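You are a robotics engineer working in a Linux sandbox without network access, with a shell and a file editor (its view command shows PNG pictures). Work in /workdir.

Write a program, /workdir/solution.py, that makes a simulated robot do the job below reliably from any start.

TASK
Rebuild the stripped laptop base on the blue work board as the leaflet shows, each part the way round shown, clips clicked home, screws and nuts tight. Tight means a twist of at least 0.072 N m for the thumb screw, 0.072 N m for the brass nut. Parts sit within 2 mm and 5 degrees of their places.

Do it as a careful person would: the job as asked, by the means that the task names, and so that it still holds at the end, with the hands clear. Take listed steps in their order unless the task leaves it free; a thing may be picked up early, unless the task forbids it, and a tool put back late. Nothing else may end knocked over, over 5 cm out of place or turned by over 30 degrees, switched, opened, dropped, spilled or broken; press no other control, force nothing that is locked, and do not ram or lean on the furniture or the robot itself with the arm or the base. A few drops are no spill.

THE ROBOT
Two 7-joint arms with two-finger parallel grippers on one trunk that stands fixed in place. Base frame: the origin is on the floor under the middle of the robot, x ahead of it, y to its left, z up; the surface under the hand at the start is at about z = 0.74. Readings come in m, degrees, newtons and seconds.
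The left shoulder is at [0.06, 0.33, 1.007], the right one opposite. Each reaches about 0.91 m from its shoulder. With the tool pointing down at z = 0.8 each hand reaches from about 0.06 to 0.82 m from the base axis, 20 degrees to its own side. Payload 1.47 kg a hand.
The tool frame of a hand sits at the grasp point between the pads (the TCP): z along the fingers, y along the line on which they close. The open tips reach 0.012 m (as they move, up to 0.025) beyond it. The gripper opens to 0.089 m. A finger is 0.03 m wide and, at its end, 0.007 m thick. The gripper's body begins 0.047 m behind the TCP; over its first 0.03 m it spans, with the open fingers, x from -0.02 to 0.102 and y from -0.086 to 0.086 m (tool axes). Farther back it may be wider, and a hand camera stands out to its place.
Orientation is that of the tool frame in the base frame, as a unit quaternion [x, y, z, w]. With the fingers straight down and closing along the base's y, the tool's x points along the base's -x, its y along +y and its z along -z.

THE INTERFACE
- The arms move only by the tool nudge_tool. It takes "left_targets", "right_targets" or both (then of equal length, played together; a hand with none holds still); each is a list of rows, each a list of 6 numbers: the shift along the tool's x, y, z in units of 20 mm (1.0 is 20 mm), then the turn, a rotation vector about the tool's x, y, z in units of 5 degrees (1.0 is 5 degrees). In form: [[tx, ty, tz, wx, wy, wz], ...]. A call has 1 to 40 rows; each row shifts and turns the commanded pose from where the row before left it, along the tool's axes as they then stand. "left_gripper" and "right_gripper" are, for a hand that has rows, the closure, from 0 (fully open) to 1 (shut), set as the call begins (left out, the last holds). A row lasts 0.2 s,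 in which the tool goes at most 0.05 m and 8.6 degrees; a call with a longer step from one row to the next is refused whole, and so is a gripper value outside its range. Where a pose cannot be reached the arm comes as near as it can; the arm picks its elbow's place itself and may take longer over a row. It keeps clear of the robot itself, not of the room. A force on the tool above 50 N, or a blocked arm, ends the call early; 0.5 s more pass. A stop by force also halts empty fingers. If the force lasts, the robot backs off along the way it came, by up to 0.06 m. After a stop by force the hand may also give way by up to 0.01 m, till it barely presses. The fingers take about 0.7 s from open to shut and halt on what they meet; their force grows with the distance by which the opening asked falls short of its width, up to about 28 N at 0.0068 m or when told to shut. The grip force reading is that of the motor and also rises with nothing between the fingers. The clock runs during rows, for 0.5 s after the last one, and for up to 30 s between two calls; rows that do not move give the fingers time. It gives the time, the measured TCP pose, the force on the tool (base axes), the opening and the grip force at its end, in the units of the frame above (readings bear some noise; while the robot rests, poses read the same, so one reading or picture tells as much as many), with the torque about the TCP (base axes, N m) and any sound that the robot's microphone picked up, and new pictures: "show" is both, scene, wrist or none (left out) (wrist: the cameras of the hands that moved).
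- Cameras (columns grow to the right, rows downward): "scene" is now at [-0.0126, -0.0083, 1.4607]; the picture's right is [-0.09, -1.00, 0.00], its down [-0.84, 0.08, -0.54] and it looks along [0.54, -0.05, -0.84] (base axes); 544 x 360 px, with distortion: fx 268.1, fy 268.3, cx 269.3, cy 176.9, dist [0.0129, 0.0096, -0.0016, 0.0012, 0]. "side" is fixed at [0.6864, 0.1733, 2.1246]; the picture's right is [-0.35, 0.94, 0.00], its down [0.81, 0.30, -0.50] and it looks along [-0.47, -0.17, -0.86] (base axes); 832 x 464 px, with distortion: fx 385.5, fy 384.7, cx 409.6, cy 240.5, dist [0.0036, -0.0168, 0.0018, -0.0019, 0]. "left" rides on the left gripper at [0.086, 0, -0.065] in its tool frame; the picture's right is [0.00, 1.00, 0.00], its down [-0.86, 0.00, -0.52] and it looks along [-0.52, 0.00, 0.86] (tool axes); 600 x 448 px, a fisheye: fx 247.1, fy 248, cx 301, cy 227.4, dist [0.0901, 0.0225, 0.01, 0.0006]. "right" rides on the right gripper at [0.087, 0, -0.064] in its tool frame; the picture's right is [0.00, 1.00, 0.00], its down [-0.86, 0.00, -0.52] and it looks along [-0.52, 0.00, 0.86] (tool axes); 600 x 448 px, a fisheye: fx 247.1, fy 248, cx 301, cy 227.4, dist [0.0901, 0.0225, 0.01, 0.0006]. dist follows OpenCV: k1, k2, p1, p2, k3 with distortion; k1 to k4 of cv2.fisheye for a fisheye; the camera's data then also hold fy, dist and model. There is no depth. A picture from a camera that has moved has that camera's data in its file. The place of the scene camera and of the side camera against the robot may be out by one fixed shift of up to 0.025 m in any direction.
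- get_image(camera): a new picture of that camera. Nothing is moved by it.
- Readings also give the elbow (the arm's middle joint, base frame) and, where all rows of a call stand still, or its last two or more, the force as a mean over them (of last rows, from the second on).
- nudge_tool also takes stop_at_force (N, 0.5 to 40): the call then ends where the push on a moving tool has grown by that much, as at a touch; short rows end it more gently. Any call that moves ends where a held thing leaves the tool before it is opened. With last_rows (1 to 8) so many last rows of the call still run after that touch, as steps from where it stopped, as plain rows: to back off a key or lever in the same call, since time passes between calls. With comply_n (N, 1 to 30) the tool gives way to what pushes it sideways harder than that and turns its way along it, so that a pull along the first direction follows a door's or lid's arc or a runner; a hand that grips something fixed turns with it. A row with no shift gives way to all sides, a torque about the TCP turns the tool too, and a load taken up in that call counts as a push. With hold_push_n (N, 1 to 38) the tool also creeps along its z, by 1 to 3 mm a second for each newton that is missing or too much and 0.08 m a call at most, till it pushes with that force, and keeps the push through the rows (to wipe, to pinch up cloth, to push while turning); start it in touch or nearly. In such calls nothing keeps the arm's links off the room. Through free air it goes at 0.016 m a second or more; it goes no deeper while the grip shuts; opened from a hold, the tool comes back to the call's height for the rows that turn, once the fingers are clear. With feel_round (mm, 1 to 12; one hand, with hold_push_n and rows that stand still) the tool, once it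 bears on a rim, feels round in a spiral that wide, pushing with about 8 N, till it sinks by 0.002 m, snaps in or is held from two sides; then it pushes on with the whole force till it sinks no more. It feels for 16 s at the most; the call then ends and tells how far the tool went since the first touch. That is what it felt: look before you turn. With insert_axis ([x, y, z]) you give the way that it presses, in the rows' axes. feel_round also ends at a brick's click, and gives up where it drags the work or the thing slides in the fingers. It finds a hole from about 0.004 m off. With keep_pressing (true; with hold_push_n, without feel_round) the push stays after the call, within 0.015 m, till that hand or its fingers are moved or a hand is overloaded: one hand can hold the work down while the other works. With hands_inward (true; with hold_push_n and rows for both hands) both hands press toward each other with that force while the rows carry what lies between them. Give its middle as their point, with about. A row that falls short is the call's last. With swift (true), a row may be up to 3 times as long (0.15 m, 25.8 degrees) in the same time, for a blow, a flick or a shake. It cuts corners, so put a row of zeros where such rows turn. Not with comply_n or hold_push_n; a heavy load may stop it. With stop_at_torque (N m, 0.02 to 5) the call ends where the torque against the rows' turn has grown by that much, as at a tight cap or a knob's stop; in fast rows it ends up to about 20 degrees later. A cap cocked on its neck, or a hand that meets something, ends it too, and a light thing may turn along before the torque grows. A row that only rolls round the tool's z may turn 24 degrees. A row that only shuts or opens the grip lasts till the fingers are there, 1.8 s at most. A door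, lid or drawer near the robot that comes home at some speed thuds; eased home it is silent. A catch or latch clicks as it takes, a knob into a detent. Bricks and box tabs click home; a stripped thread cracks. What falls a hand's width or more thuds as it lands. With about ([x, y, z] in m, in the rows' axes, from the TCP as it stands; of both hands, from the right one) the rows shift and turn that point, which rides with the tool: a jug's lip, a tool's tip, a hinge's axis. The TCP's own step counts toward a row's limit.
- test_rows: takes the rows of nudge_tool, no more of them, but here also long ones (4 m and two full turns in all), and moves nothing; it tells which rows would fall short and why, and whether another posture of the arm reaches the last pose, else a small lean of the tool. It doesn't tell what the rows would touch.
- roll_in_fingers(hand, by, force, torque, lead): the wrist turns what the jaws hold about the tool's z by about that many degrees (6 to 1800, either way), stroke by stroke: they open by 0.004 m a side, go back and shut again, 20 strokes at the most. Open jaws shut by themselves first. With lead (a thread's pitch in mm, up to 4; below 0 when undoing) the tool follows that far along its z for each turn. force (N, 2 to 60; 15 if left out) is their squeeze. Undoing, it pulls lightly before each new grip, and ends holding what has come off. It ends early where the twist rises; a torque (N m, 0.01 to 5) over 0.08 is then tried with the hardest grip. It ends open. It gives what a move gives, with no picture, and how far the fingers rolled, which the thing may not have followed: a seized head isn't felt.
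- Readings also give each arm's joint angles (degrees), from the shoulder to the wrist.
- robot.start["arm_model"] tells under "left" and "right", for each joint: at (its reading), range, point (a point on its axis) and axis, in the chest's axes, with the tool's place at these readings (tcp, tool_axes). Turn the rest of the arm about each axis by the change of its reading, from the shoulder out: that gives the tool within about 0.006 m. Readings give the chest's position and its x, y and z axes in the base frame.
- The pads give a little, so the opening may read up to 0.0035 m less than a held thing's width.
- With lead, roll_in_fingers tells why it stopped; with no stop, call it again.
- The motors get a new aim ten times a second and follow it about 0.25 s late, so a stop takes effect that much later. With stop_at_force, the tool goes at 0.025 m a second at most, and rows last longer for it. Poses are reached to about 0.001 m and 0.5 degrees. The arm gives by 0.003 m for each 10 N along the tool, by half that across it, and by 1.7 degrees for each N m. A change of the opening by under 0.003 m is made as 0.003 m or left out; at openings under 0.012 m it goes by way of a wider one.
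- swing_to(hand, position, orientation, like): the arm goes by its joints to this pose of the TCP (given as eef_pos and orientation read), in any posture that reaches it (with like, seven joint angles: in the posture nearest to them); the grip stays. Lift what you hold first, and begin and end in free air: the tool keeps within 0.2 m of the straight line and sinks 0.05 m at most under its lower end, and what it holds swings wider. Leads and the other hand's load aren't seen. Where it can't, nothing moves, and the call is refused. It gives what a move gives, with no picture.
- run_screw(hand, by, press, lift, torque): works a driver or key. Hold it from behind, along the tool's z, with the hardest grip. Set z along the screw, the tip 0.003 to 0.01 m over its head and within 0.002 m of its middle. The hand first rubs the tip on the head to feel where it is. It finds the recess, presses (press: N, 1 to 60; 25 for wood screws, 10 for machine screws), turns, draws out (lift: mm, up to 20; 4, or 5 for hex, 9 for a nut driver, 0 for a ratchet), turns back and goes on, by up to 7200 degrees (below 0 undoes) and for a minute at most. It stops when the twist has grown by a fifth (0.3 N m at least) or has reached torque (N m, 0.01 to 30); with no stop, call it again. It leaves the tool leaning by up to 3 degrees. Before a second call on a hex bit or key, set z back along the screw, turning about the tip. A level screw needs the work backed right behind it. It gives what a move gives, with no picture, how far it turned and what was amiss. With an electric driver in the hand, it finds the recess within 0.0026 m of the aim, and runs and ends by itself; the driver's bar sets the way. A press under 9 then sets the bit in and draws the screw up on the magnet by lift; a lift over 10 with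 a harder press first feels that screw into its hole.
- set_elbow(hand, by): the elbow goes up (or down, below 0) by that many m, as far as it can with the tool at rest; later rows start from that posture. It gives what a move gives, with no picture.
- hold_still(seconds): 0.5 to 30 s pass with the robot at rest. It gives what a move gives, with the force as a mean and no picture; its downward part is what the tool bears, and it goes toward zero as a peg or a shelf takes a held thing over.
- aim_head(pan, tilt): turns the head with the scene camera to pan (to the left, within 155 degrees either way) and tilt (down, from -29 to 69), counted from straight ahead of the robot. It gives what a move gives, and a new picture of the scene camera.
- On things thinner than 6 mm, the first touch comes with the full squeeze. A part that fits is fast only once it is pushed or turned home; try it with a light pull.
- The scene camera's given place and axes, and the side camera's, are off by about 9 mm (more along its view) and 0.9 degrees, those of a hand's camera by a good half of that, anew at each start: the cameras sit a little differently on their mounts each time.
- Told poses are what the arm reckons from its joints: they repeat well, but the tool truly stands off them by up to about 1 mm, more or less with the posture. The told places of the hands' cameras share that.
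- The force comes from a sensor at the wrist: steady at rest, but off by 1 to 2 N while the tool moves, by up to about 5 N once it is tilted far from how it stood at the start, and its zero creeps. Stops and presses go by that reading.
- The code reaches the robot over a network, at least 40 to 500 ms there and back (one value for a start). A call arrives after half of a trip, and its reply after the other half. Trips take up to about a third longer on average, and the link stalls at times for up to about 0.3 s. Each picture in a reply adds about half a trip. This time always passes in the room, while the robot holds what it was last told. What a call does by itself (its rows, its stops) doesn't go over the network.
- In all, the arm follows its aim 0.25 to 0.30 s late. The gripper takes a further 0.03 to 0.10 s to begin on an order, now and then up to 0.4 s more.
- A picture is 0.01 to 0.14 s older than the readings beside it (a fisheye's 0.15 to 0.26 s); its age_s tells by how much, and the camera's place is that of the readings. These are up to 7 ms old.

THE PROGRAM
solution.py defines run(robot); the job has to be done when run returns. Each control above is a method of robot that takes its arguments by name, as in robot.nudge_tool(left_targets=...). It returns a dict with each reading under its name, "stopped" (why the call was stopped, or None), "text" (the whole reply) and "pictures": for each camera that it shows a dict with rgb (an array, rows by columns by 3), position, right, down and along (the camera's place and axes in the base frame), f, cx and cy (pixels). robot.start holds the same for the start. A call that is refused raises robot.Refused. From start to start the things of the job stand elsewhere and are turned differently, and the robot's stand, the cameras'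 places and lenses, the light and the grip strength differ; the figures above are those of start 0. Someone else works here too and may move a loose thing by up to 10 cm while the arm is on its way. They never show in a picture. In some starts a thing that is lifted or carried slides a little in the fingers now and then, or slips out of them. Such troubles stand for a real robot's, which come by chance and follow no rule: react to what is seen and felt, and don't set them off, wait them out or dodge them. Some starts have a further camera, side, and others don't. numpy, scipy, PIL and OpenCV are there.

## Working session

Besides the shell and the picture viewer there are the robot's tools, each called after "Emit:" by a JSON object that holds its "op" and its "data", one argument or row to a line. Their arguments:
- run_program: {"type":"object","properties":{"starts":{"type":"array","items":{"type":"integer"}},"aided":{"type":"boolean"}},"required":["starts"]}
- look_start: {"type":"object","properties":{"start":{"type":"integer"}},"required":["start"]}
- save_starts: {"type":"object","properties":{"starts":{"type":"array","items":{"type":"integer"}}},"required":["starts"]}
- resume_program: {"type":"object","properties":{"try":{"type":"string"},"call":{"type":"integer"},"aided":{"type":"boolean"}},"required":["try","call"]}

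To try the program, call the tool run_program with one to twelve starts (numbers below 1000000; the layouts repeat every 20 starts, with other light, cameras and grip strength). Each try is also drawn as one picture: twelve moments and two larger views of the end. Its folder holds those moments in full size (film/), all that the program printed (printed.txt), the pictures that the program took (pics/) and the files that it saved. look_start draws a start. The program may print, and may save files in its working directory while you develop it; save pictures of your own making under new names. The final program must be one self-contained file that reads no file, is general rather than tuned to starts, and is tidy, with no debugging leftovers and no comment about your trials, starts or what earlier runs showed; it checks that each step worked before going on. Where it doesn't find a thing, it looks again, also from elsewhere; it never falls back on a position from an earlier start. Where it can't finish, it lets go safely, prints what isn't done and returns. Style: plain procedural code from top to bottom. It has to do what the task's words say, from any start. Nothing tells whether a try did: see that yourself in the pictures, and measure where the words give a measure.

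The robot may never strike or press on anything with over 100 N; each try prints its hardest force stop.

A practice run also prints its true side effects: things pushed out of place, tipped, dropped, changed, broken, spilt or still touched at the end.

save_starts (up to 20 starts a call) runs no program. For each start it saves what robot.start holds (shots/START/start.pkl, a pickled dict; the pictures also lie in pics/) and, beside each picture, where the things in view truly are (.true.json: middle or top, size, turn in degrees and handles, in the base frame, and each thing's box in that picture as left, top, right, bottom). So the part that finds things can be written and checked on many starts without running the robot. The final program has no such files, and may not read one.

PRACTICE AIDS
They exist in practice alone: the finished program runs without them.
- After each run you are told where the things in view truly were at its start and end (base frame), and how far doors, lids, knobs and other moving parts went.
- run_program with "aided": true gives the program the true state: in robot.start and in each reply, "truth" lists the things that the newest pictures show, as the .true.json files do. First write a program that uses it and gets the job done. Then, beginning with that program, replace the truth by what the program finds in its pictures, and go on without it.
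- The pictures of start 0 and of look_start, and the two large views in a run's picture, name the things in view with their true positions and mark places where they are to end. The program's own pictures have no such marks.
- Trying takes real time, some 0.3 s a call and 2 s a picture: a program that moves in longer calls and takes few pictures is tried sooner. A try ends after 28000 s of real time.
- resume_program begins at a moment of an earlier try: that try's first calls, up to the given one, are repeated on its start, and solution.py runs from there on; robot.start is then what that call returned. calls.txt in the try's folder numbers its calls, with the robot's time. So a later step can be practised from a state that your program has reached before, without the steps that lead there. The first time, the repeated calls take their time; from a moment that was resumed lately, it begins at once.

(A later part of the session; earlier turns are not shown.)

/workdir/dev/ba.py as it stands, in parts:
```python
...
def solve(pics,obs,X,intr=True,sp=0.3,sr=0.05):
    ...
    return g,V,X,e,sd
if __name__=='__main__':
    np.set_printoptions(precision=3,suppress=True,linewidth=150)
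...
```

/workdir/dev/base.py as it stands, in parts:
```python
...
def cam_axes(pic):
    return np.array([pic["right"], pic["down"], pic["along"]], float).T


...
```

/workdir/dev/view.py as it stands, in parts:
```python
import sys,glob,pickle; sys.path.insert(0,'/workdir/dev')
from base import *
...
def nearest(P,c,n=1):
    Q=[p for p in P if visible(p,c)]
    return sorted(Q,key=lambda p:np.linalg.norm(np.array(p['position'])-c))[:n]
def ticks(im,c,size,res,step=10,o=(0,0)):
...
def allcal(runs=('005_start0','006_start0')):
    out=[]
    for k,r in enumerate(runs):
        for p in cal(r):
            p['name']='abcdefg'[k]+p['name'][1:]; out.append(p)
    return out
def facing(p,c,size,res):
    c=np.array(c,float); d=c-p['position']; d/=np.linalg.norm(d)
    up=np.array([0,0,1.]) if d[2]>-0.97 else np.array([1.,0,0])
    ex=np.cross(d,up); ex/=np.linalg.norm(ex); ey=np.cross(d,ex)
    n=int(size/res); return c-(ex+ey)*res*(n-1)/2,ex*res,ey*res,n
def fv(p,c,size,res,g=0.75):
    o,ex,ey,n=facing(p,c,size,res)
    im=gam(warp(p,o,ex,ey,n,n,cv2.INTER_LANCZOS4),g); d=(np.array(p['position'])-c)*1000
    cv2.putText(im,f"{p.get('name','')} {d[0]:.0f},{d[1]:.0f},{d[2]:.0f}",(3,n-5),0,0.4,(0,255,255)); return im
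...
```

```bash
cd /workdir; grep -v "^right_\|^chest\|^head" runs/007_start0/printed.txt | cut -c1-900
```

```text
3.4 None [0.5104, 0.2601, 0.7998] [-0.707, 0.708, 0.001, -0.001] [0.4, -0.3, 0.2] [0.04, 0.06, 0.0] 0.0888 0.0 8.5
5.2 None [0.5101, 0.26, 0.782] [-0.707, 0.708, 0.001, -0.001] [0.0, -0.2, 0.0] [0.03, 0.0, 0.01] 0.0888 0.1 12.7
7.6 stopped in row 9 (left hand): the force on the tool changed by as much as was asked; the commanded pose now lies on the row's line, as far along as the tool got [0.5104, 0.26, 0.7701] [-0.706, 0.708, -0.002, 0.002] [-0.4, -0.3, 0.9] [0.06, -0.03, 0.0] 0.0888 0.1 24.7
time: 7.6
left_eef_pos: [0.5104, 0.26, 0.7701]
left_orientation: [-0.706, 0.708, -0.002, 0.002]
left_force: [-0.4, -0.3, 0.9]
left_moment: [0.06, -0.03, 0.0]
left_finger_gap: 0.0888
left_grasp_force: 0.1
left_joint angles: [14.7, 17.3, -5.6, 132.0, 3.2, 30.5, -83.5]
left_elbow: [0.1939, 0.3, 1.2709]
left joints allow a turn about the tool's z of: [140.0, -300.0]
stopped in row 9 (left hand): the force on the tool changed by as much as was asked; the commanded pose now lies on the row's line, as far along as the tool got
8.8 None [0.5104, 0.26, 0.7702] [-0.706, 0.708, -0.002, 0.002] [-0.4, -0.5, 0.9] [0.06, -0.04, -0.01] 0.0888 0.0 34.3
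10.0 None [0.51, 0.26, 0.7752] [-0.706, 0.708, -0.001, 0.001] [0.0, -0.5, -0.3] [0.08, 0.01, 0.0] 0.0888 0.0 39.5
11.8 None [0.5101, 0.2599, 0.7822] [-0.706, 0.708, -0.001, 0.001] [0.0, -0.1, -0.5] [0.02, 0.01, 0.01] 0.0667 0.1 44.4
14.5 stopped in row 10 (left hand): the force on the tool changed by as much as was asked; the commanded pose now lies on the row's line, as far along as the tool got [0.5107, 0.2596, 0.7679] [0.71, -0.705, 0.001, -0.001] [0.1, 0.0, 0.7] [0.0, 0.01, 0.01] 0.0667 0.4 58.7
15.7 None [0.5106, 0.2596, 0.7679] [0.71, -0.705, 0.001, -0.001] [0.1, 0.1, 0.5] [0.01, 0.0, 0.01] 0.0667 0.0 69.1
16.9 None [0.5103, 0.2598, 0.7725] [0.71, -0.705, 0.001, -0.001] [0.0, -0.1, -0.1] [0.02, 0.01, 0.0] 0.0667 0.1 74.4
18.6 None [0.5095, 0.2598, 0.7822] [-0.706, 0.708, 0.001, -0.001] [0.0, -0.1, -0.1] [0.02, 0.01, 0.0] 0.0448 0.0 79.0
21.0 stopped in row 8 (left hand): the force on the tool changed by as much as was asked; the commanded pose now lies on the row's line, as far along as the tool got [0.51, 0.26, 0.7718] [-0.706, 0.708, 0.001, -0.001] [-0.6, 0.1, 0.9] [-0.01, -0.01, 0.0] 0.0448 0.0 89.7
22.3 None [0.5102, 0.26, 0.7718] [-0.706, 0.708, 0.001, -0.001] [-0.5, 0.2, 0.7] [-0.01, -0.01, 0.0] 0.0448 0.0 100.0
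23.5 None [0.51, 0.2598, 0.7763] [-0.706, 0.708, 0.001, -0.001] [0.0, -0.1, 0.1] [0.01, 0.01, 0.0] 0.0448 0.2 104.9
25.3 None [0.5101, 0.2599, 0.7822] [-0.706, 0.708, 0.001, -0.001] [0.1, 0.0, -0.3] [0.01, 0.02, 0.01] 0.0219 0.1 108.0
27.3 stopped in row 7 (left hand): the force on the tool changed by as much as was asked; the commanded pose now lies on the row's line, as far along as the tool got [0.5098, 0.2602, 0.7735] [0.708, -0.706, 0.0, 0.0] [0.0, -0.2, 0.5] [0.04, -0.01, 0.01] 0.0219 0.1 115.9
28.5 None [0.5098, 0.2601, 0.7735] [0.708, -0.706, 0.0, 0.0] [-0.1, -0.2, 0.5] [0.04, -0.01, 0.01] 0.0219 0.0 123.8
29.7 None [0.5096, 0.2599, 0.7784] [0.708, -0.706, 0.0, 0.0] [0.3, -0.1, 0.1] [0.01, 0.05, 0.0] 0.0219 0.0 128.3
31.5 None [0.5105, 0.2606, 0.782] [0.708, -0.706, 0.0, 0.0] [-0.2, -0.4, -0.1] [0.07, -0.03, 0.0] 0.0119 0.0 132.3
33.5 stopped in row 7 (left hand): the force on the tool changed by as much as was asked; the commanded pose now lies on the row's line, as far along as the tool got [0.5105, 0.2607, 0.7734] [0.708, -0.706, 0.0, 0.0] [0.0, -0.1, 0.4] [0.01, 0.01, 0.01] 0.0119 0.0 140.5
34.7 None [0.5106, 0.2608, 0.7734] [0.708, -0.706, 0.0, 0.0] [-0.1, -0.1, 0.0] [0.03, 0.0, 0.01] 0.0119 0.0 147.1
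35.9 None [0.5108, 0.2604, 0.7786] [0.708, -0.706, 0.0, 0.0] [0.0, -0.2, 0.0] [0.03, 0.01, 0.01] 0.0119 0.2 150.8
37.6 None [0.5097, 0.2599, 0.7818] [-0.705, 0.709, 0.0, 0.0] [0.1, -0.1, -0.1] [0.02, 0.02, 0.0] 0.0 22.5 154.4
39.7 stopped in row 7 (left hand): the force on the tool changed by as much as was asked; the commanded pose now lies on the row's line, as far along as the tool got [0.5097, 0.26, 0.7725] [-0.705, 0.709, 0.0, 0.0] [0.2, -0.3, 0.6] [0.05, 0.05, 0.0] 0.0 22.5 162.6
40.9 None [0.5097, 0.26, 0.7725] [-0.705, 0.709, 0.0, 0.0] [0.3, -0.3, 0.6] [0.04, 0.05, 0.0] 0.0 21.9 172.1
42.1 None [0.5094, 0.26, 0.777] [-0.705, 0.709, 0.0, 0.0] [0.3, -0.2, 0.0] [0.04, 0.05, 0.0] 0.0 22.8 177.2
small steps
42.9 None [0.5094, 0.26, 0.777] [-0.705, 0.709, 0.0, 0.0] [0.3, -0.2, -0.1] [0.03, 0.05, 0.01] 0.0 22.5 179.0
43.7 None [0.5094, 0.26, 0.777] [-0.705, 0.709, 0.0, 0.0] [0.2, -0.1, -0.1] [0.03, 0.05, 0.0] 0.0 22.4 181.1
44.5 None [0.5094, 0.2587, 0.7771] [-0.705, 0.709, 0.0, 0.0] [0.4, 0.0, -0.1] [0.02, 0.07, 0.0] 0.0 22.6 183.1
45.3 None [0.5094, 0.2588, 0.7771] [-0.705, 0.709, 0.0, 0.0] [0.3, -0.1, -0.1] [0.02, 0.05, 0.0] 0.0 22.2 185.1
long
46.3 None [0.5084, 0.2591, 0.8572] [-0.705, 0.709, -0.001, 0.001] [0.1, 0.4, 0.0] [-0.05, 0.03, 0.0] 0.0 22.3 188.7
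47.1 None [0.5089, 0.2587, 0.8573] [-0.705, 0.709, 0.0, 0.0] [0.4, -0.2, 0.0] [0.03, 0.06, 0.01] 0.0 22.3 190.7
47.9 None [0.5088, 0.2587, 0.8572] [-0.705, 0.709, 0.0, 0.0] [0.4, -0.1, 0.0] [0.03, 0.06, 0.01] 0.0 21.9 192.6
49.0 None [0.5092, 0.2585, 0.7772] [-0.705, 0.709, 0.0, 0.0] [0.1, -0.2, -0.2] [0.03, 0.02, 0.0] 0.0 22.6 195.6
49.8 None [0.5093, 0.2585, 0.7775] [-0.705, 0.709, 0.0, 0.0] [0.1, -0.3, 0.0] [0.04, 0.02, 0.01] 0.0 22.5 197.5
50.6 None [0.5093, 0.2585, 0.7775] [-0.705, 0.709, 0.0, 0.0] [0.1, -0.2, -0.1] [0.03, 0.03, 0.0] 0.0 22.2 199.6
press
54.2 None [0.5098, 0.2587, 0.7726] [-0.705, 0.709, 0.0, 0.0] [-6.3, 1.0, 13.9] [0.07, 0.15, 0.0] 0.0 21.7 221.7
time: 54.2
left_eef_pos: [0.5098, 0.2587, 0.7726]
left_orientation: [-0.705, 0.709, 0.0, 0.0]
left_force: [-6.3, 1.0, 13.9]
left_mean force: [-6.34, 1.12, 13.88]
left_moment: [0.07, 0.15, 0.0]
left_finger_gap: 0.0
left_grasp_force: 21.7
left_joint angles: [13.0, 17.0, -3.9, 131.8, 2.2, 31.3, -82.9]

55.4 None [0.5098, 0.2587, 0.7726] [-0.705, 0.709, 0.0, 0.0] [-6.3, 1.1, 13.8] [0.07, 0.14, -0.01] 0.0 22.2 230.1
57.2 None [0.4487, 0.3, 0.8934] [0.708, -0.706, 0.001, -0.001] [0.4, -0.1, 0.1] [0.02, 0.07, 0.0] 0.0 22.5 236.5
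{'stopped': None, 'text': 'every row is in reach', 'every row is in reach': '', 'pictures': {}}
time: 60.3
left_eef_pos: [0.4001, 0.2802, 0.8598]
left_orientation: [0.605, 0.608, -0.364, 0.363]
left_force: [0.1, -0.3, -0.2]
left_moment: [0.01, 0.02, 0.0]
left_finger_gap: 0.0
left_grasp_force: 22.9
left_joint angles: [-19.0, 7.7, -5.2, 141.6, 56.1, 77.6, 28.5]
left_elbow: [0.1452, 0.3639, 1.2902]
64.6 None [0.4497, 0.2791, 0.8005] [0.607, 0.605, -0.363, 0.365] [0.2, -0.2, 0.6] [0.08, 0.01, -0.01] 0.0 22.3 272.4
65.8 stopped in row 3 (left hand): the force on the tool changed by as much as was asked; the commanded pose now lies on the row's line, as far along as the tool got [0.4497, 0.2796, 0.7995] [0.608, 0.607, -0.361, 0.364] [-0.3, 0.2, 2.5] [0.28, 0.07, 0.03] 0.0181 0.1 283.3
67.2 None [0.4501, 0.2805, 0.85] [0.607, 0.606, -0.362, 0.365] [0.3, -0.6, 0.1] [0.08, 0.03, -0.03] 0.0181 0.0 298.0
```

```bash
cd /workdir
cat > dev/p1_geom.py <<'E'
"""Rebuilds the stripped laptop base, part by part, in the order of the leaflet."""
import math

import cv2
import numpy as np
from scipy.spatial.transform import Rotation

# Lengths are in mm and angles in degrees; metres appear only in the talk with the robot.
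# A pose is a 4 x 4 matrix. A part's own frame has its origin under the part's middle and
# the axes that the laptop base has when the part is fitted: x to the back, y to the left.


# ---------------------------------------------------------------- poses and cameras

def shift(x=0.0, y=0.0, z=0.0):
    pose = np.eye(4)
    pose[:3, 3] = x, y, z
    return pose


def spin(vector):
    pose = np.eye(4)
    pose[:3, :3] = Rotation.from_rotvec(vector, degrees=True).as_matrix()
    return pose


def turn(axis, angle):
    return spin(np.eye(3)["xyz".index(axis)] * angle)


def inverse(pose):
    return np.linalg.inv(pose)


def carry(pose, points):
    return np.asarray(points, float) @ pose[:3, :3].T + pose[:3, 3]


def unit(vectors):
    return vectors / (np.linalg.norm(vectors, axis=-1, keepdims=True) + 1e-12)


def rotation_of(pose):
    return Rotation.from_matrix(pose[:3, :3]).as_rotvec(degrees=True)


def yaw_of(pose):
    return math.degrees(math.atan2(pose[1, 0] - pose[0, 1], pose[0, 0] + pose[1, 1]))


def tilt_of(pose):
    return math.degrees(math.acos(np.clip(pose[2, 2], -1, 1)))


def wrap(angle, period=360.0):
    return (angle + period / 2) % period - period / 2


def project(view, points):
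    """Pixels at which a view shows points that are given in the robot's frame."""
    q = (np.asarray(points, float) - view["pose"][:3, 3]) @ view["pose"][:3, :3]
    k = view["dist"]
    if view["model"] == "fisheye":
        radius = np.hypot(q[..., 0], q[..., 1]) + 1e-9
        angle = np.arctan2(radius, q[..., 2])
        a2 = angle * angle
        scale = angle * (1 + a2 * (k[0] + a2 * (k[1] + a2 * (k[2] + a2 * k[3])))) / radius
    else:
        depth = np.maximum(q[..., 2], 1e-3)
        r2 = np.minimum((q[..., 0] ** 2 + q[..., 1] ** 2) / depth ** 2, 4.0)
        scale = (1 + r2 * (k[0] + r2 * k[1])) / depth
    return np.stack([q[..., 0] * scale * view["f"] + view["cx"], q[..., 1] * scale * view["fy"] + view["cy"]], -1)


def sample(image, pixels):
    pixels = pixels.astype(np.float32)
    return cv2.remap(image, pixels[..., 0], pixels[..., 1], cv2.INTER_LINEAR, borderMode=cv2.BORDER_REPLICATE)


E
cat > dev/p2_models.py <<'E'
# ---------------------------------------------------------------- shapes of the things

def prism(ring, z0, z1, top, side=None, place=np.eye(4)):
    """A convex solid: an anticlockwise outline raised from z0 to z1. With z0 == z1 it is a print."""
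    ring = np.array(ring, float)
    count = len(ring)
    along = unit(np.roll(ring, -1, 0) - ring)
    normals = np.r_[np.c_[along[:, 1], -along[:, 0], np.zeros(count)], [[0, 0, 1], [0, 0, -1]]]
    printed = z0 == z1
    upper = carry(place, np.c_[ring, np.full(count, z1 + 0.02 * printed)])
    lower = carry(place, np.c_[ring, np.full(count, z0)])
    normals = normals @ place[:3, :3].T
    edges = []
    for i in range(count):
        j = (i + 1) % count
        edges.append((upper[i], upper[j], normals[-2], normals[-2] if printed else normals[i], True))
        if not printed:
            edges.append((lower[i], lower[j], normals[-1], normals[i], True))
            edges.append((lower[j], upper[j], normals[i], normals[j], normals[i] @ normals[j] < 0.6))
    corners = np.r_[upper, lower]
    middle = (corners.min(0) + corners.max(0)) / 2
    return {"normals": normals, "limits": np.sum(normals * np.r_[upper, upper[:1], lower[:1]], 1),
            "colours": [side or top] * count + [top, side or top], "edges": edges, "corners": corners,
            "middle": middle, "radius": np.linalg.norm(corners - middle, axis=1).max(), "printed": printed}


def arc(x, y, radius, first, last, count):
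    angles = np.radians(np.linspace(first, last, count))
    return list(zip(x + radius * np.cos(angles), y + radius * np.sin(angles)))


def box(x0, x1, y0, y1, z0, z1, top, side=None, corner=0.0):
    ring = [(x1, y1), (x0, y1), (x0, y0), (x1, y0)]
    if corner:
        inset = [(x1 - corner, y1 - corner), (x0 + corner, y1 - corner), (x0 + corner, y0 + corner), (x1 - corner, y0 + corner)]
        ring = [p for i, (x, y) in enumerate(inset) for p in arc(x, y, corner, 90 * i, 90 * i + 90, 4)]
    return prism(ring, z0, z1, top, side)


def disc(x, y, radius, z0, z1, top, side=None, place=np.eye(4)):
    count = 24 if radius > 3 else 12
    return prism(arc(x, y, radius * (1 + 3.3 / count ** 2), 0, 360 - 360 / count, count), z0, z1, top, side, place)


def oval(half_length, radius, z, colour):
    return prism(arc(0, half_length - radius, radius, 0, 180, 9) + arc(0, radius - half_length, radius, 180, 360, 9), z, z, colour)


def pipe(points, z, radius, colour):
    solids = []
    for (x0, y0), (x1, y1) in zip(points, points[1:]):
        place = shift(x0, y0, z) @ turn("z", math.degrees(math.atan2(y1 - y0, x1 - x0))) @ turn("y", 90)
        solids.append(disc(0, 0, radius, -0.4, math.hypot(x1 - x0, y1 - y0) + 0.4, colour, place=place))
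    return solids


SHAPES = {
    "base": [
        box(-105, 105, -150, 150, -3, 0, "shell"),
        box(55, 97, -62, 130, 0, 0, "panel"),
        box(42, 94, -130, -78, 0, 0, "panel"),
        box(-76, 38, -145, 34.5, 0, 0, "panel"),
        box(-68, 22, 47, 113.5, 0, 0, "panel")],
    "fan": [
        prism(arc(10, 10, 18, 0, 90, 8) + [(-28, 28), (-28, -28), (28, -28)], 0, 10, "casing", "black"),
        disc(1, 0, 16.5, 10, 10, "black"),
        box(-39, -28, -8, 8, 0, 4, "cream")],
    "speaker": [
        box(-8, 8, -24, 24, 0, 13, "black", corner=2),
        box(-6.3, 6.3, 24, 35, 0, 3.5, "blue"), box(-6.3, 6.3, -35, -24, 0, 3.5, "blue"),
        disc(0, 30, 2.3, 3.5, 3.5, "hole"), disc(0, -30, 2.3, 3.5, 3.5, "hole"),
        oval(15.5, 6.3, 13, "steel"), oval(13.2, 4.1, 13.01, "black")],
    "drive": [
        box(-39, 39, -27, 27, 0, 8, "white", "black", corner=2),
        box(23, 33, -22, 22, 8, 8, "blue"),
        box(35.5, 39, -12, 12, 8, 8, "gold")],
    "switch card": [
        box(-8, 8, -18, 18, 0, 1.6, "gold", corner=2),
        box(-7, 7, -7, 7, 1.6, 8.6, "steel", "any"),
        disc(0, 0, 4, 8.6, 8.6, "black"),
        disc(0, 13, 1.75, 1.6, 1.6, "hole"), disc(0, -13, 1.75, 1.6, 1.6, "hole")],
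    "port card": [
        box(-32, 32, -11, 11, 0, 1.6, "red", corner=2),
        box(3, 17, -3, 11, 1.6, 8.6, "steel", "any"), box(-17, -3, -3, 11, 1.6, 8.6, "steel", "any"),
        disc(26, -6, 1.8, 1.6, 1.6, "hole"), disc(-26, -6, 1.8, 1.6, 1.6, "hole")],
    "jack": [
        box(-7, 7, -8, 8, 0, 13, "black"),
        box(-7, 7, 2.5, 8, 13, 13, "gold"),
        box(-5.5, -1.5, -7.8, -4.3, 13, 13, "red"),
        disc(0, 6.5, 4.4, 8, 8, "gold", place=turn("z", 180) @ turn("x", 90)),
        disc(0, 6.5, 2.6, 8.01, 8.01, "hole", place=turn("z", 180) @ turn("x", 90))],
    "mainboard": [
        box(-54, 54, -88, 88, 0, 1.6, "green", corner=3),
        disc(46, 80, 5, 1.6, 1.6, "copper"), disc(-46, 80, 5, 1.6, 1.6, "copper"),
        disc(46, -8, 5, 1.6, 1.6, "copper"), disc(-46, -80, 5, 1.6, 1.6, "copper"),
        box(13, 35, 8, 68, 1.6, 4.6, "black"), box(-40, -18, 8, 68, 1.6, 4.6, "black"),
        box(39, 43, 11, 65, 1.6, 6.6, "cream"), box(-14, -10, 11, 65, 1.6, 6.6, "cream"),
        box(-11, 29, -53, -13, 1.6, 5.6, "cream"),
        box(-45, -24, -38, -14, 1.6, 4.6, "black"),
        disc(-33, -59, 10, 1.6, 3.6, "black"),
        box(34, 44, -48, -18, 1.6, 7.6, "grey"),
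        box(7, 15, -88, -74, 1.6, 8.6, "steel", "any"), box(-10, 5, -88, -74, 1.6, 8.6, "steel", "any"),
        box(-28, -13, -88, -74, 1.6, 14.6, "steel", "any")],
    "screw": [
        disc(0, 0, 6, 1, 10, "steel"), disc(0, 0, 4, 0, 1, "steel"), disc(0, 0, 1.4, -5, 0, "steel")],
    "processor": [
        prism([(17.5, 17.5), (-11.5, 17.5), (-17.5, 11.5), (-17.5, -17.5), (17.5, -17.5)], 0, 1.6, "green"),
        prism([(-6.5, 17.5), (-11.5, 17.5), (-17.5, 11.5), (-17.5, 6.5)], 1.6, 1.6, "gold"),
        box(-11.5, 12.5, -12.5, 11.5, 1.6, 2.6, "white", "any", corner=1.5)],
    "heat sink": [
        box(-17, 17, -19, 19, 0, 3, "copper", corner=1),
        box(-6, 6, 19, 33, 1, 2.5, "steel"), box(-6, 6, -33, -19, 1, 2.5, "steel"),
        disc(0, 27, 2, 2.5, 2.5, "hole"), disc(0, -27, 2, 2.5, 2.5, "hole"),
        box(50, 100, -52, -42, -18, 2, "fins"),
        *pipe([(-13, 0), (16, 0), (28, -2.5), (35, -9), (38, -19), (39, -33), (43, -43), (54, -47), (100, -47)], 4.5, 2.7, "copper")],
    "nut": [
        disc(0, 0, 6.3, 0, 10, "brass", "dull brass"),
        disc(0, 0, 1.7, 10, 10, "hole"), disc(0, 0, 1.7, 0, 0, "hole", place=turn("x", 180))],
    "memory": [
        box(-15, 15, -34, 34, 0, 2, "green"),
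        box(11, 15, -31.5, 9, 2, 2, "gold"), box(11, 15, 13, 32, 2, 2, "gold"),
        *[box(-12, 6.7, y - 6.5, y + 6.5, 2, 3.5, "black") for y in (-24, -8, 8, 24)]],
    "cell": [disc(0, 0, 10, 0, 3.2, "white", "any")],
    "radio card": [
        box(-13.4, 13.4, -15, 15, 0, 1.6, "blue"),
        box(9.5, 13.4, -13.5, 13.5, 1.6, 1.6, "gold"),
        box(-10, 7, -12, 12, 1.6, 2.8, "white", "any")],
    "battery": [
        box(-23, 23, -100, 100, 0, 18, "black", corner=1),
        box(-18.5, 18.5, -22, 80, 18, 18, "white"), box(-18.5, 18.5, 80, 94, 18, 18, "red"),
        box(-23, -17, -76, -54, 18, 18, "gold")],
    "foam": [
        box(-11, 11, -45, 45, 0, 8, "pink"),
        disc(0, 25, 1.7, 8, 8, "hole"), disc(0, -25, 1.7, 8, 8, "hole")],
}


E
cat > dev/p3_fit.py <<'E'
# ---------------------------------------------------------------- fitting a shape to pictures

def cast(solids, eye, targets):
    """First solid face on the line from the eye to each target: its colour, and the share of the way to it."""
    lines = targets - eye
    lengths = np.linalg.norm(lines, axis=1)
    nearest = np.full(len(targets), np.inf)
    colours = np.full(len(targets), COLOUR_NAMES.index("any"))
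    for solid in solids:
        to_middle = solid["middle"] - eye
        near = np.flatnonzero(to_middle @ to_middle - (lines @ to_middle / lengths) ** 2 <= solid["radius"] ** 2)
        if len(near) == 0:
            continue
        rates = lines[near] @ solid["normals"].T
        rates[np.abs(rates) < 1e-9] = 1e-9
        shares = (solid["limits"] - solid["normals"] @ eye) / rates
        entries = np.where(rates < 0, shares, -np.inf)
        faces = entries.argmax(1)
        entry = entries.max(1)
        hit = (entry > 0) & (entry < np.where(rates > 0, shares, np.inf).min(1)) & (entry < nearest[near])
        nearest[near[hit]] = entry[hit]
        colours[near[hit]] = np.array([COLOUR_NAMES.index(c) for c in solid["colours"]])[faces[hit]]
    return colours, nearest


def in_sight(view, points, blockers=()):
    """Which points lie in the usable part of the picture with no finger or other blocker before them."""
    pixels = project(view, points)
    height, width = view["log"].shape[:2]
    seen = (pixels[:, 0] > 5) & (pixels[:, 0] < width - 6) & (pixels[:, 1] > 5) & (pixels[:, 1] < height - 6)
    if view["model"] == "fisheye":
        seen &= (np.hypot(pixels[:, 0] - width / 2, pixels[:, 1] - height / 2) < 0.49 * width) & (pixels[:, 1] < 0.87 * height)
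    for solids, pose in list(view["blockers"]) + list(blockers):
        back = inverse(pose)
        seen &= cast(solids, carry(back, view["pose"][:3, 3]), carry(back, points))[1] > 1
    return seen


def outline(solids, pose, view, blockers=(), most=450):
    """Points on the edges that the view shows, with each edge's direction and the colours to both sides."""
    eye = carry(inverse(pose), view["pose"][:3, 3])
    start, end, first, second, sharp = (np.array(column) for column in zip(*[e for s in solids for e in s["edges"]]))
    faces_first, faces_second = np.sum((eye - start) * first, 1) > 0, np.sum((eye - start) * second, 1) > 0
    shown = (faces_first != faces_second) | (faces_first & sharp)
    start, end = start[shown], end[shown]
    lengths = np.linalg.norm(end - start, axis=1)
    pixel = np.linalg.norm(start.mean(0) - eye) / view["f"]
    steps = np.arange(0.3 * pixel, lengths.sum(), max(1.2 * pixel, lengths.sum() / (2 * most)))
    index = np.searchsorted(np.cumsum(lengths), steps)
    along = unit(end - start)[index]
    points = end[index] - along * (np.cumsum(lengths)[index] - steps)[:, None]
    distances = np.linalg.norm(points - eye, axis=1)
    aside = unit(np.cross(along, points - eye)) * (distances / view["f"])[:, None]
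    colours, shares = cast(solids, eye, np.r_[points - 1.2 * aside, points + 1.2 * aside, points - 0.2 * aside, points + 0.2 * aside])
    colours, shares = colours.reshape(4, -1), shares.reshape(4, -1)
    keep = (shares[2:].min(0) > 1 - 1.5 / distances) & (colours[0] != colours[1]) & np.all(colours[:2] == colours[2:], 0)
    keep &= in_sight(view, carry(pose, points), blockers)
    return points[keep], along[keep], aside[keep], colours[0, keep], colours[1, keep]


def edge_strengths(solids, pose, view, reach, blockers=()):
    """For each outline point, how much the picture looks like that edge at steps along its normal."""
    points, along, aside, before, after = outline(solids, pose, view, blockers)
    if len(points) < 8:
        return None
    pixels = project(view, carry(pose, points))
    tangents = unit(project(view, carry(pose, points + 0.1 * along)) - pixels)
    normals = np.c_[-tangents[:, 1], tangents[:, 0]]
    normals *= np.sign(np.sum(normals * (project(view, carry(pose, points + aside)) - pixels), 1))[:, None]
    steps = np.arange(-reach - 2, reach + 2.01, 0.5)
    line = pixels[:, None] + normals[:, None] * steps[:, None]
    grey = sum(sample(view["picture"], line + tangents[:, None] * k) for k in (-0.8, 0, 0.8)) / 3
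    slopes = np.linalg.norm(grey[:, 5:-3] - grey[:, 3:-5], axis=2)
    tones = sample(view["log"], line)
    match = likeness(tones[:, :-8], before[:, None]) * likeness(tones[:, 8:], after[:, None])
    return {"points": points, "pixels": pixels, "normals": normals, "steps": steps[4:-4], "slopes": slopes,
            "strengths": slopes / (slopes + 12) * match}


def edge_offsets(edges, expected, reach):
    """The likeliest place of each edge along its normal, to a fraction of a pixel, and its weight."""
    slopes, steps = edges["slopes"], edges["steps"]
    peaks = np.zeros(slopes.shape, bool)
    peaks[:, 1:-1] = (slopes[:, 1:-1] >= slopes[:, :-2]) & (slopes[:, 1:-1] > slopes[:, 2:])
    rated = edges["strengths"] * peaks / (1 + ((steps - expected[:, None]) / reach) ** 4)
    rows, best = np.arange(len(slopes)), np.clip(rated.argmax(1), 1, len(steps) - 2)
    left, middle, right = slopes[rows, best - 1], slopes[rows, best], slopes[rows, best + 1]
    return steps[best] + 0.25 * np.clip((left - right) / np.minimum(left - 2 * middle + right, -1e-6), -1, 1), rated[rows, best]


def common_offset(edges, reach):
    """The shift of the whole outline in the picture that suits all edges best, as offsets along the normals."""
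    grid = np.arange(-reach, reach + 0.1, 0.75)
    shifts = np.array([(u, v) for u in grid for v in grid if math.hypot(u, v) <= reach])
    offsets = edges["normals"] @ shifts.T
    columns = np.clip(np.rint((offsets - edges["steps"][0]) * 2).astype(int), 0, len(edges["steps"]) - 1)
    totals = np.take_along_axis(edges["strengths"], columns, 1).sum(0)
    return offsets[:, np.argmax(totals * (1 - 0.1 * np.sum(shifts ** 2, 1) / reach ** 2))]


def adjust(scene, spreads, reaches, searches=True):
    """Least squares on edges. scene(values) lists (solids, pose, view, blockers); spreads are the values' priors.

    Returns the values and the share of outline points that ended on an edge of the picture."""
    spreads = np.array(spreads, float)
    values, agreement = np.zeros(len(spreads)), 0.0
    for stage, reach in enumerate(reaches):
        found = []
        for number, (solids, pose, view, blockers) in enumerate(scene(values)):
            edges = edge_strengths(solids, pose, view, reach + 1, blockers)
            if edges:
                rough = searches and stage == 0
                expected = common_offset(edges, reach) if rough else np.zeros(len(edges["points"]))
                offsets, weights = edge_offsets(edges, expected, min(reach, 2.5) if rough else reach)
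                found.append((number, edges, offsets, weights))
        if not found:
            return values, 0.0

        def misses(trial):
            placed = scene(trial)
            return np.concatenate([np.sum((project(placed[n][2], carry(placed[n][1], e["points"])) - e["pixels"]) * e["normals"], 1) - o
                                   for n, e, o, _ in found])

        weights = np.concatenate([w for *_, w in found])
        errors = misses(values)
        rates = np.array([(misses(values + 0.01 * step) - errors) / 0.01 for step in np.eye(len(values))]).T
        change = np.zeros(len(values))
        for softness in np.geomspace(reach, max(0.4, reach / 4), 5):
            trust = 2 * weights / (1 + ((errors + rates @ change) / softness) ** 2)
            change = -np.linalg.solve((rates.T * trust) @ rates + np.diag(spreads ** -2), (rates.T * trust) @ errors + values / spreads ** 2)
        values = values + change
        agreement = float(np.mean(np.minimum(weights / 0.15, 1) * np.exp(-(errors + rates @ change) ** 2)))
    return values, agreement


def fit(solids, pose, views, spreads, reaches=(6, 3, 2, 1.5), axes=np.eye(4), blockers=()):
    """Refines a pose. The spreads limit its shifts along and turns about the given axes, through its middle."""
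    corners = np.concatenate([s["corners"] for s in solids])
    pivot = shift(*carry(pose, corners.mean(0)))
    pivot[:3, :3] = axes[:3, :3]
    local = inverse(pivot) @ pose

    def moved(values):
        return pivot @ shift(*values[:3]) @ spin(values[3:]) @ local

    values, agreement = adjust(lambda v: [(solids, moved(v), view, blockers) for view in views], spreads, reaches)
    return moved(values), agreement


E
cat > dev/p2b_colour.py <<'E'
# ---------------------------------------------------------------- colours

COLOURS = {n: (0, 0, 0, 9, 9, 9) for n in "any hole shell panel casing black cream blue steel white gold red green copper grey fins brass pink finger board table".split() + ["dull brass"]}
COLOUR_NAMES = list(COLOURS)
COLOUR_TABLE = np.array(list(COLOURS.values()), float)


def likeness(tones, colours):
    table = COLOUR_TABLE[colours]
    return 0.1 + 0.9 * np.exp(-0.25 * np.sum(((tones - table[..., :3]) / table[..., 3:]) ** 2, -1))


E
cat > dev/mk.sh <<'E'
cd /workdir/dev; cat p1_geom.py p2_models.py p2b_colour.py p3_fit.py $(ls p[4-9]*.py 2>/dev/null) > core.py
E
sh dev/mk.sh; cat > dev/mfit.py <<'E'
import sys,pickle,time; sys.path.insert(0,'/workdir/dev')
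import view as V
from core import *
def mkview(p):
    T=np.eye(4); T[:3,:3]=V.cam_axes(p); T[:3,3]=np.array(p['position'])*1000
    tool=np.eye(4); tool[:3,:3]=p['R']; tool[:3,3]=p['tcp']*1000
    fing=[box(-18,18,41,90,-70,15,'finger'),box(-18,18,-90,-41,-70,15,'finger')]
    return dict(p,pose=T,picture=p['rgb'].astype(np.float32),log=np.zeros(p['rgb'].shape,np.float32),blockers=[(fing,tool)])
def overlay(view,items,c,size,N=300,g=0.75):
    p=dict(view,position=view['pose'][:3,3]/1000,right=view['pose'][:3,0],down=view['pose'][:3,1],along=view['pose'][:3,2])
    c=np.array(c)/1000; size/=1000
    im=V.fv(p,c,size,size/N,g); o,ex,ey,n=V.facing(p,c,size,size/N); d=c-p['position']; d/=np.linalg.norm(d)
    for solids,pose in items:
        pts=carry(pose,outline(solids,pose,view)[0])/1000
        r=pts-p['position']; q=p['position']+r*((c-p['position'])@d/(r@d))[:,None]-o
        for u,v in zip(q@ex/(ex@ex),q@ey/(ey@ey)):
            if 0<=u<n-1 and 0<=v<n-1: im[int(v+.5),int(u+.5)]=(255,0,255)
    return im
START0={'base':(490,-80,752,0),'fan':(346,-508,748,178),'speaker':(382,252,748,-5),'drive':(510,135,748,0),'switch card':(418,265,756,0),'port card':(425,125,756,0),'jack':(312,243,748,-73),
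'mainboard':(558,-370,762,0),'processor':(335,-152,756,0),'heat sink':(368,-305,766,0),'nut':(314,-292,748,0),'memory':(335,38,756,0),'cell':(342,120,756,0),'radio card':(335,-218,756,0),'battery':(592,210,748,0),'foam':(352,215,748,0)}
def start_pose(k):
    if k=='screw': return shift(487,357,754)@turn('z',-52)@turn('y',90)@shift(0,0,-2.5)
    x,y,z,a=START0[k]; return shift(x-0.6,y+0.4,z)@turn('z',a)
def good_views(P,c,n=10,rmax=190):
    Q=[p for p in P if in_sight(p,np.array([c]))[0] and np.linalg.norm(p['pose'][:3,3]-c)<rmax]
    return sorted(Q,key=lambda p:np.linalg.norm(p['pose'][:3,3]-c))[:n]
def solid_fit(solids,i,pose,views,free=(1,1,1,1,1,1)):
    """refit the bounding extents of solid i: x0 x1 y0 y1 z0 z1"""
    s=solids[i]; lo,hi=s['corners'].min(0),s['corners'].max(0); val=np.zeros(6); ext=np.maximum(hi-lo,1e-6)
    def mp(pts,v):
        f=(pts-lo)/ext
        if s['printed']: f[:,2]=1
        return pts+v[[0,2,4]]*(1-f)+v[[1,3,5]]*f
    def on(pts):
        d=pts@s['normals'].T-s['limits']; return (d.max(1)<1e-3)&((np.abs(d)<1e-3).sum(1)>=2)
    E=[]
    for w in views:
        e=edge_strengths(solids,pose,w,5)
        if e:
            m=on(e['points'])
            if m.sum()>3: E.append((w,{k:(x[m] if k!='steps' else x) for k,x in e.items()}))
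    if not E: return None
    for reach in (3,2,1.5,1,1):
        def off(v): return [np.sum((project(w,carry(pose,mp(e['points'],v)))-e['pixels'])*e['normals'],1) for w,e in E]
        o=off(val); M=[edge_offsets(e,x,reach) for (w,e),x in zip(E,o)]
        r=np.concatenate(o)-np.concatenate([m[0] for m in M]); W=np.concatenate([m[1] for m in M])
        J=np.array([(np.concatenate(off(val+d*0.01))-np.concatenate(o))/0.01 for d in np.eye(6)]).T
        ch=np.zeros(6); pr=np.where(free,1/1.5**2,1e6)
        for k in range(4):
            t=2*W/(1+((r+J@ch)/(reach/2))**2); ch=-np.linalg.solve((J.T*t)@J+np.diag(pr),(J.T*t)@r+pr*val)
        val=val+ch
    return np.c_[lo,hi].ravel(),val,len(r),np.median(np.abs(r+J@ch))
if __name__=='__main__':
    np.set_printoptions(precision=1,suppress=True,linewidth=170)
    P=[mkview(p) for p in V.allcal()]
    for k in sys.argv[1:] or SHAPES:
        S=SHAPES[k]; T=start_pose(k); c=carry(T,np.concatenate([s['corners'] for s in S]).mean(0))
        Q=good_views(P,c,30 if k=='base' else 10,260 if k=='base' else 190); t=time.time()
        T2,a=fit(S,T,Q,[3,3,.02 if k not in('base','heat sink') else 2,.02,.02,3])
        print(k,len(Q),'pos',T2[:3,3],'yaw %.2f agree %.2f t %.1f'%(yaw_of(T2),a,time.time()-t))
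        for i in range(len(S)):
            r=solid_fit(S,i,T2,Q,(1,1,1,1,S[i]['corners'][:,2].min()<0 or (k=='heat sink' and i==0),1))
            if r: print('   ',i,S[i]['colours'][-2],r[0],'->',r[0]+r[1],r[2],'%.2f'%r[3])
E
python3 dev/mfit.py
```

```text
base 30 pos [489.  -79.6 751. ] yaw -0.01 agree 0.73 t 0.6
    0 shell [-105.  105. -150.  150.   -3.    0.] -> [-104.6  105.4 -150.8  150.7   -3.8   -0.9] 5155 0.51
    1 panel [ 55.  97. -62. 130.   0.   0.] -> [ 54.9  97.3 -62.  130.3   0.   -0.1] 3405 0.25
    2 panel [  42.   94. -130.  -78.    0.    0.] -> [  41.9   94.2 -130.1  -77.8    0.    -0. ] 1484 0.23
    3 panel [ -76.    38.  -145.    34.5    0.     0. ] -> [ -76.2   38.1 -145.    34.4    0.     0.1] 3778 0.26
    4 panel [-68.   22.   47.  113.5   0.    0. ] -> [-68.   22.3  46.9 113.    0.    0.4] 2038 0.31
fan 5 pos [ 345.1 -507.4  748. ] yaw 177.55 agree 0.67 t 0.1
    0 casing [-28.  28. -28.  28.   0.  10.] -> [-28.1  28.3 -28.2  28.2  -0.    9.9] 2034 0.30
    1 black [-15.6  17.6 -16.6  16.6  10.   10. ] -> [-17.7  15.8 -15.7  17.7  10.   10. ] 867 0.32
    2 cream [-39. -28.  -8.   8.   0.   4.] -> [-39.1 -27.9  -8.1   8.1  -0.    3.3] 347 0.19
speaker 10 pos [381.6 252.3 748.1] yaw -4.43 agree 0.57 t 0.2
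    0 black [ -8.   8. -24.  24.   0.  13.] -> [ -7.6   8.  -24.2  24.    0.   13. ] 1932 0.45
    1 blue [-6.3  6.3 24.  35.   0.   3.5] -> [-6.   5.8 23.8 34.9  0.   5.1] 512 0.27
    2 blue [ -6.3   6.3 -35.  -24.    0.    3.5] -> [ -6.1   5.8 -35.1 -23.9   0.    5.1] 537 0.33
    3 hole [-2.4  2.4 27.6 32.4  3.5  3.5] -> [-2.5  2.3 27.2 31.7  3.5  4.8] 195 0.30
    4 hole [ -2.4   2.4 -32.4 -27.6   3.5   3.5] -> [ -2.5   2.2 -32.  -27.3   3.5   4.9] 211 0.25
    5 steel [ -6.3   6.3 -15.5  15.5  13.   13. ] -> [ -5.7   5.5 -15.5  15.2  13.   14.1] 1213 0.27
    6 black [ -4.1   4.1 -13.2  13.2  13.   13. ] -> [ -4.    3.8 -13.   12.8  13.   14.2] 992 0.20
drive 10 pos [509.5 135.2 747.9] yaw -0.12 agree 0.65 t 0.2
    0 white [-39.  39. -27.  27.   0.   8.] -> [-38.4  38.3 -25.6  26.6   0.    9.1] 4208 0.36
    1 blue [ 23.  33. -22.  22.   8.   8.] -> [ 23.   32.8 -21.2  22.5   8.    8.3] 1725 0.19
    2 gold [ 35.5  39.  -12.   12.    8.    8. ] -> [ 34.8  38.8 -13.2  12.8   8.    8.4] 1187 0.18
switch card 10 pos [417.6 265.2 756.1] yaw 0.03 agree 0.60 t 0.1
    0 gold [ -8.    8.  -18.   18.    0.    1.6] -> [ -7.9   7.7 -18.1  18.    0.    2.8] 1455 0.38
    1 steel [-7.   7.  -7.   7.   1.6  8.6] -> [-7.   6.6 -7.   6.8  1.6  8.6] 1202 0.43
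    2 black [-4.   4.  -4.   4.   8.6  8.6] -> [-4.   3.9 -3.9  3.8  8.6  9.7] 411 0.27
    3 hole [-1.8  1.8 11.2 14.8  1.6  1.6] -> [-1.8  1.7 11.6 14.7  1.6  2.4] 192 0.36
    4 hole [ -1.8   1.8 -14.8 -11.2   1.6   1.6] -> [ -1.9   1.7 -14.8 -11.4   1.6   2.5] 176 0.27
port card 10 pos [424.4 125.9 756. ] yaw -0.04 agree 0.69 t 0.2
    0 red [-32.   32.  -11.   11.    0.    1.6] -> [-32.2  32.  -11.   11.2   0.    1.4] 2116 0.26
    1 steel [ 3.  17.  -3.  11.   1.6  8.6] -> [ 3.4 17.  -2.8 10.8  1.6  9. ] 1129 0.31
    2 steel [-17.   -3.   -3.   11.    1.6   8.6] -> [-16.9  -3.2  -2.8  10.9   1.6   8.5] 1067 0.35
    3 hole [24.2 27.8 -7.8 -4.2  1.6  1.6] -> [24.2 27.8 -7.8 -4.2  1.6  1.4] 192 0.17
    4 hole [-27.8 -24.2  -7.8  -4.2   1.6   1.6] -> [-27.9 -24.3  -7.7  -4.1   1.6   1.4] 171 0.25
jack 10 pos [311.7 243.6 748. ] yaw -72.26 agree 0.56 t 0.1
    0 black [-7.  7. -8.  8.  0. 13.] -> [-6.6  6.8 -8.   8.   0.  14. ] 1308 0.41
    1 gold [-7.   7.   2.5  8.  13.  13. ] -> [-6.2  6.8  2.2  8.  13.  14.3] 937 0.21
    2 red [-5.5 -1.5 -7.8 -4.3 13.  13. ] -> [-4.9 -0.7 -7.8 -4.4 13.  14.4] 171 0.16
    3 gold [-4.4  4.4  8.   8.   2.1 10.9] -> [-5.2  4.1  8.   8.3  2.1 11.3] 121 0.68
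    4 hole [-2.7  2.7  8.   8.   3.8  9.2] -> [-3.   3.4  8.   8.1  3.8 10.3] 59 0.28
mainboard 10 pos [ 557.3 -369.5  762. ] yaw 0.05 agree 0.61 t 0.2
    0 green [-54.   54.  -88.   88.    0.    1.6] -> [-54.4  53.6 -88.1  88.    0.    1.8] 1311 0.23
    1 copper [41.  51.  75.  85.   1.6  1.6] -> [40.4 51.  74.6 85.2  1.6  1.8] 94 0.23
    2 copper [-51.  -41.   75.   85.    1.6   1.6] -> [-51.5 -41.1  74.9  85.3   1.6   2. ] 56 0.24
    3 copper [ 41.   51.  -13.   -3.    1.6   1.6] -> [ 40.4  50.9 -13.3  -2.9   1.6   1.9] 100 0.14
    4 copper [-51.  -41.  -85.  -75.    1.6   1.6] -> [-51.7 -41.3 -85.3 -74.8   1.6   2. ] 65 0.20
    5 black [13.  35.   8.  68.   1.6  4.6] -> [12.7 34.7  8.1 67.9  1.6  4.8] 564 0.26
    6 black [-40.  -18.    8.   68.    1.6   4.6] -> [-39.3 -17.3   8.1  68.    1.6   4.9] 479 0.21
    7 cream [39.  43.  11.  65.   1.6  6.6] -> [39.6 43.2 11.4 64.8  1.6  5. ] 363 0.26
    8 cream [-14.  -10.   11.   65.    1.6   6.6] -> [-13.2  -9.   10.8  64.6   1.6   5.3] 331 0.28
    9 cream [-11.   29.  -53.  -13.    1.6   5.6] -> [-10.3  29.7 -54.  -14.    1.6   5.4] 477 0.41
    10 black [-45.  -24.  -38.  -14.    1.6   4.6] -> [-44.9 -24.  -37.9 -14.    1.6   4.9] 294 0.29
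    11 black [-43.1 -22.9 -69.1 -48.9   1.6   3.6] -> [-42.6 -22.4 -69.2 -48.9   1.6   3.9] 177 0.30
    12 grey [ 34.   44.  -48.  -18.    1.6   7.6] -> [ 34.9  43.6 -48.6 -19.7   1.6   8.8] 209 0.32
    13 steel [  7.   15.  -88.  -74.    1.6   8.6] -> [  7.8  15.3 -88.  -74.4   1.6   7.7] 126 0.28
    14 steel [-10.    5.  -88.  -74.    1.6   8.6] -> [-10.5   5.5 -88.  -74.2   1.6   8.6] 165 0.39
    15 steel [-28.  -13.  -88.  -74.    1.6  14.6] -> [-27.5 -13.1 -87.9 -74.1   1.6  13.7] 192 0.46
screw 10 pos [485.6 359.8 754. ] yaw -53.91 agree 0.57 t 0.1
    0 steel [-6.  6. -6.  6.  1. 10.] -> [-6.1  5.7 -5.1  5.3  1.  10. ] 628 0.51
    1 steel [-4.  4. -4.  4.  0.  1.] -> [-4.7  4.7 -3.4  3.8 -0.   1. ] 62 0.55
    2 steel [-1.4  1.4 -1.4  1.4 -5.   0. ] -> [-1.8  0.9 -1.6  0.9 -4.8 -0. ] 164 0.35
processor 8 pos [ 334.1 -151.6  756. ] yaw -0.18 agree 0.66 t 0.1
    0 green [-17.5  17.5 -17.5  17.5   0.    1.6] -> [-17.7  17.4 -17.4  17.6   0.    1.6] 1883 0.25
    1 gold [-17.5  -6.5   6.5  17.5   1.6   1.6] -> [-17.7  -6.1   6.   17.7   1.6   1.6] 645 0.30
    2 white [-11.5  12.5 -12.5  11.5   1.6   2.6] -> [-10.9  12.6 -12.7  10.9   1.6   2.8] 1002 0.19
heat sink 10 pos [ 367.  -305.   765.1] yaw -0.35 agree 0.55 t 0.2
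    0 copper [-17.  17. -19.  19.   0.   3.] -> [-16.5  16.8 -19.2  20.2   0.2   1.6] 844 0.34
    1 steel [-6.   6.  19.  33.   1.   2.5] -> [-6.   5.9 20.6 34.6  1.   1.7] 255 0.21
    2 steel [ -6.    6.  -33.  -19.    1.    2.5] -> [ -5.7   6.3 -33.4 -19.6   1.    1.8] 349 0.26
    3 hole [-2.   2.  25.  29.   2.5  2.5] -> [-1.9  1.7 26.6 30.5  2.5  1.6] 80 0.23
    4 hole [ -2.    2.  -29.  -25.    2.5   2.5] -> [ -1.6   2.  -29.4 -25.5   2.5   1.7] 90 0.25
    5 fins [ 50. 100. -52. -42. -18.   2.] -> [ 50.9 100.  -52.3 -42.  -16.8   1.5] 908 0.49
    7 copper [15.  29.  -5.3  2.8  1.7  7.3] -> [15.5 28.4 -4.8  3.3  1.7  6.9] 175 0.30
    8 copper [ 25.8  37.2 -11.3  -0.2   1.7   7.3] -> [ 25.8  37.4 -11.1   0.8   1.7   6.3] 155 0.34
    9 copper [ 32.2  40.8 -20.2  -7.8   1.7   7.3] -> [ 32.5  41.2 -20.1  -8.1   1.7   6.4] 166 0.38
    10 copper [ 35.2  41.8 -33.6 -18.4   1.7   7.3] -> [ 35.7  41.2 -34.8 -17.5   1.7   7.3] 221 0.36
    11 copper [ 36.3  45.7 -44.4 -31.6   1.7   7.3] -> [ 36.2  44.5 -43.4 -31.9   1.7   7.3] 174 0.64
    12 copper [ 41.7  55.3 -49.7 -40.3   1.7   7.3] -> [ 43.2  54.7 -49.6 -41.1   1.7   7.1] 187 0.68
    13 copper [ 53.6 100.4 -49.8 -44.2   1.7   7.3] -> [ 53.9  98.2 -50.  -43.9   1.7   6.8] 535 0.52
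nut 10 pos [ 313.  -291.5  748. ] yaw -0.98 agree 0.73 t 0.1
    0 brass [-6.3  6.3 -6.3  6.3  0.  10. ] -> [-6.3  6.5 -6.4  6.4 -0.  10.3] 836 0.26
    1 hole [-1.7  1.7 -1.7  1.7 10.  10. ] -> [-1.6  1.7 -1.7  1.8 10.  10.4] 142 0.18
memory 9 pos [334.2  38.4 756.2] yaw -0.06 agree 0.59 t 0.2
    0 green [-15.  15. -34.  34.   0.   2.] -> [-14.9  15.  -33.9  33.8  -0.    3.4] 2227 0.34
    1 gold [ 11.   15.  -31.5   9.    2.    2. ] -> [ 11.   15.  -31.1   9.1   2.    3.4] 1451 0.31
    2 gold [11. 15. 13. 32.  2.  2.] -> [11.  15.  12.7 32.1  2.   3.4] 738 0.28
    3 black [-12.    6.7 -30.5 -17.5   2.    3.5] -> [-12.4   6.5 -30.4 -17.8   2.    4.5] 697 0.28
    4 black [-12.    6.7 -14.5  -1.5   2.    3.5] -> [-12.5   6.5 -14.6  -1.5   2.    4.3] 747 0.31
    5 black [-12.    6.7   1.5  14.5   2.    3.5] -> [-12.4   6.6   1.5  14.5   2.    4.5] 741 0.26
    6 black [-12.    6.7  17.5  30.5   2.    3.5] -> [-12.4   6.5  17.6  30.4   2.    4.6] 730 0.31
cell 10 pos [341.4 120.6 756. ] yaw -0.75 agree 0.66 t 0.1
    0 white [-10.1  10.1 -10.1  10.1   0.    3.2] -> [ -9.9   9.9 -10.4   9.7  -0.    3.9] 1009 0.26
radio card 10 pos [ 334.  -217.5  756.1] yaw 0.01 agree 0.82 t 0.1
    0 blue [-13.4  13.4 -15.   15.    0.    1.6] -> [-13.6  13.4 -15.   15.    0.    1.5] 1941 0.22
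    1 gold [  9.5  13.4 -13.5  13.5   1.6   1.6] -> [  9.7  13.4 -14.   13.2   1.6   1.4] 1424 0.16
    2 white [-10.    7.  -12.   12.    1.6   2.8] -> [ -9.9   6.9 -11.9  11.9   1.6   3.1] 1329 0.20
battery 10 pos [591.5 208.8 748. ] yaw -0.06 agree 0.62 t 0.2
    0 black [ -23.   23. -100.  100.    0.   18.] -> [-23.7  23.3 -97.4 101.5   0.   17.5] 3900 0.25
    1 white [-18.5  18.5 -22.   80.   18.   18. ] -> [-18.1  18.2 -20.2  79.9  18.   18.3] 2422 0.09
    2 red [-18.5  18.5  80.   94.   18.   18. ] -> [-18.1  18.   79.9  93.8  18.   18.5] 1071 0.07
    3 gold [-23. -17. -76. -54.  18.  18.] -> [-22.9 -16.7 -74.5 -52.3  18.   17.9] 608 0.16
foam 10 pos [351.7 215.5 748.1] yaw -0.25 agree 0.53 t 0.1
    0 pink [-11.  11. -45.  45.   0.   8.] -> [-11.1  10.7 -45.1  44.7   0.    9.4] 3465 0.35
    1 hole [-1.7  1.7 23.3 26.7  8.   8. ] -> [-2.   1.4 23.  26.4  8.   9.1] 179 0.17
    2 hole [ -1.7   1.7 -26.7 -23.3   8.    8. ] -> [ -1.8   1.5 -27.  -23.5   8.    9.1] 181 0.22
```

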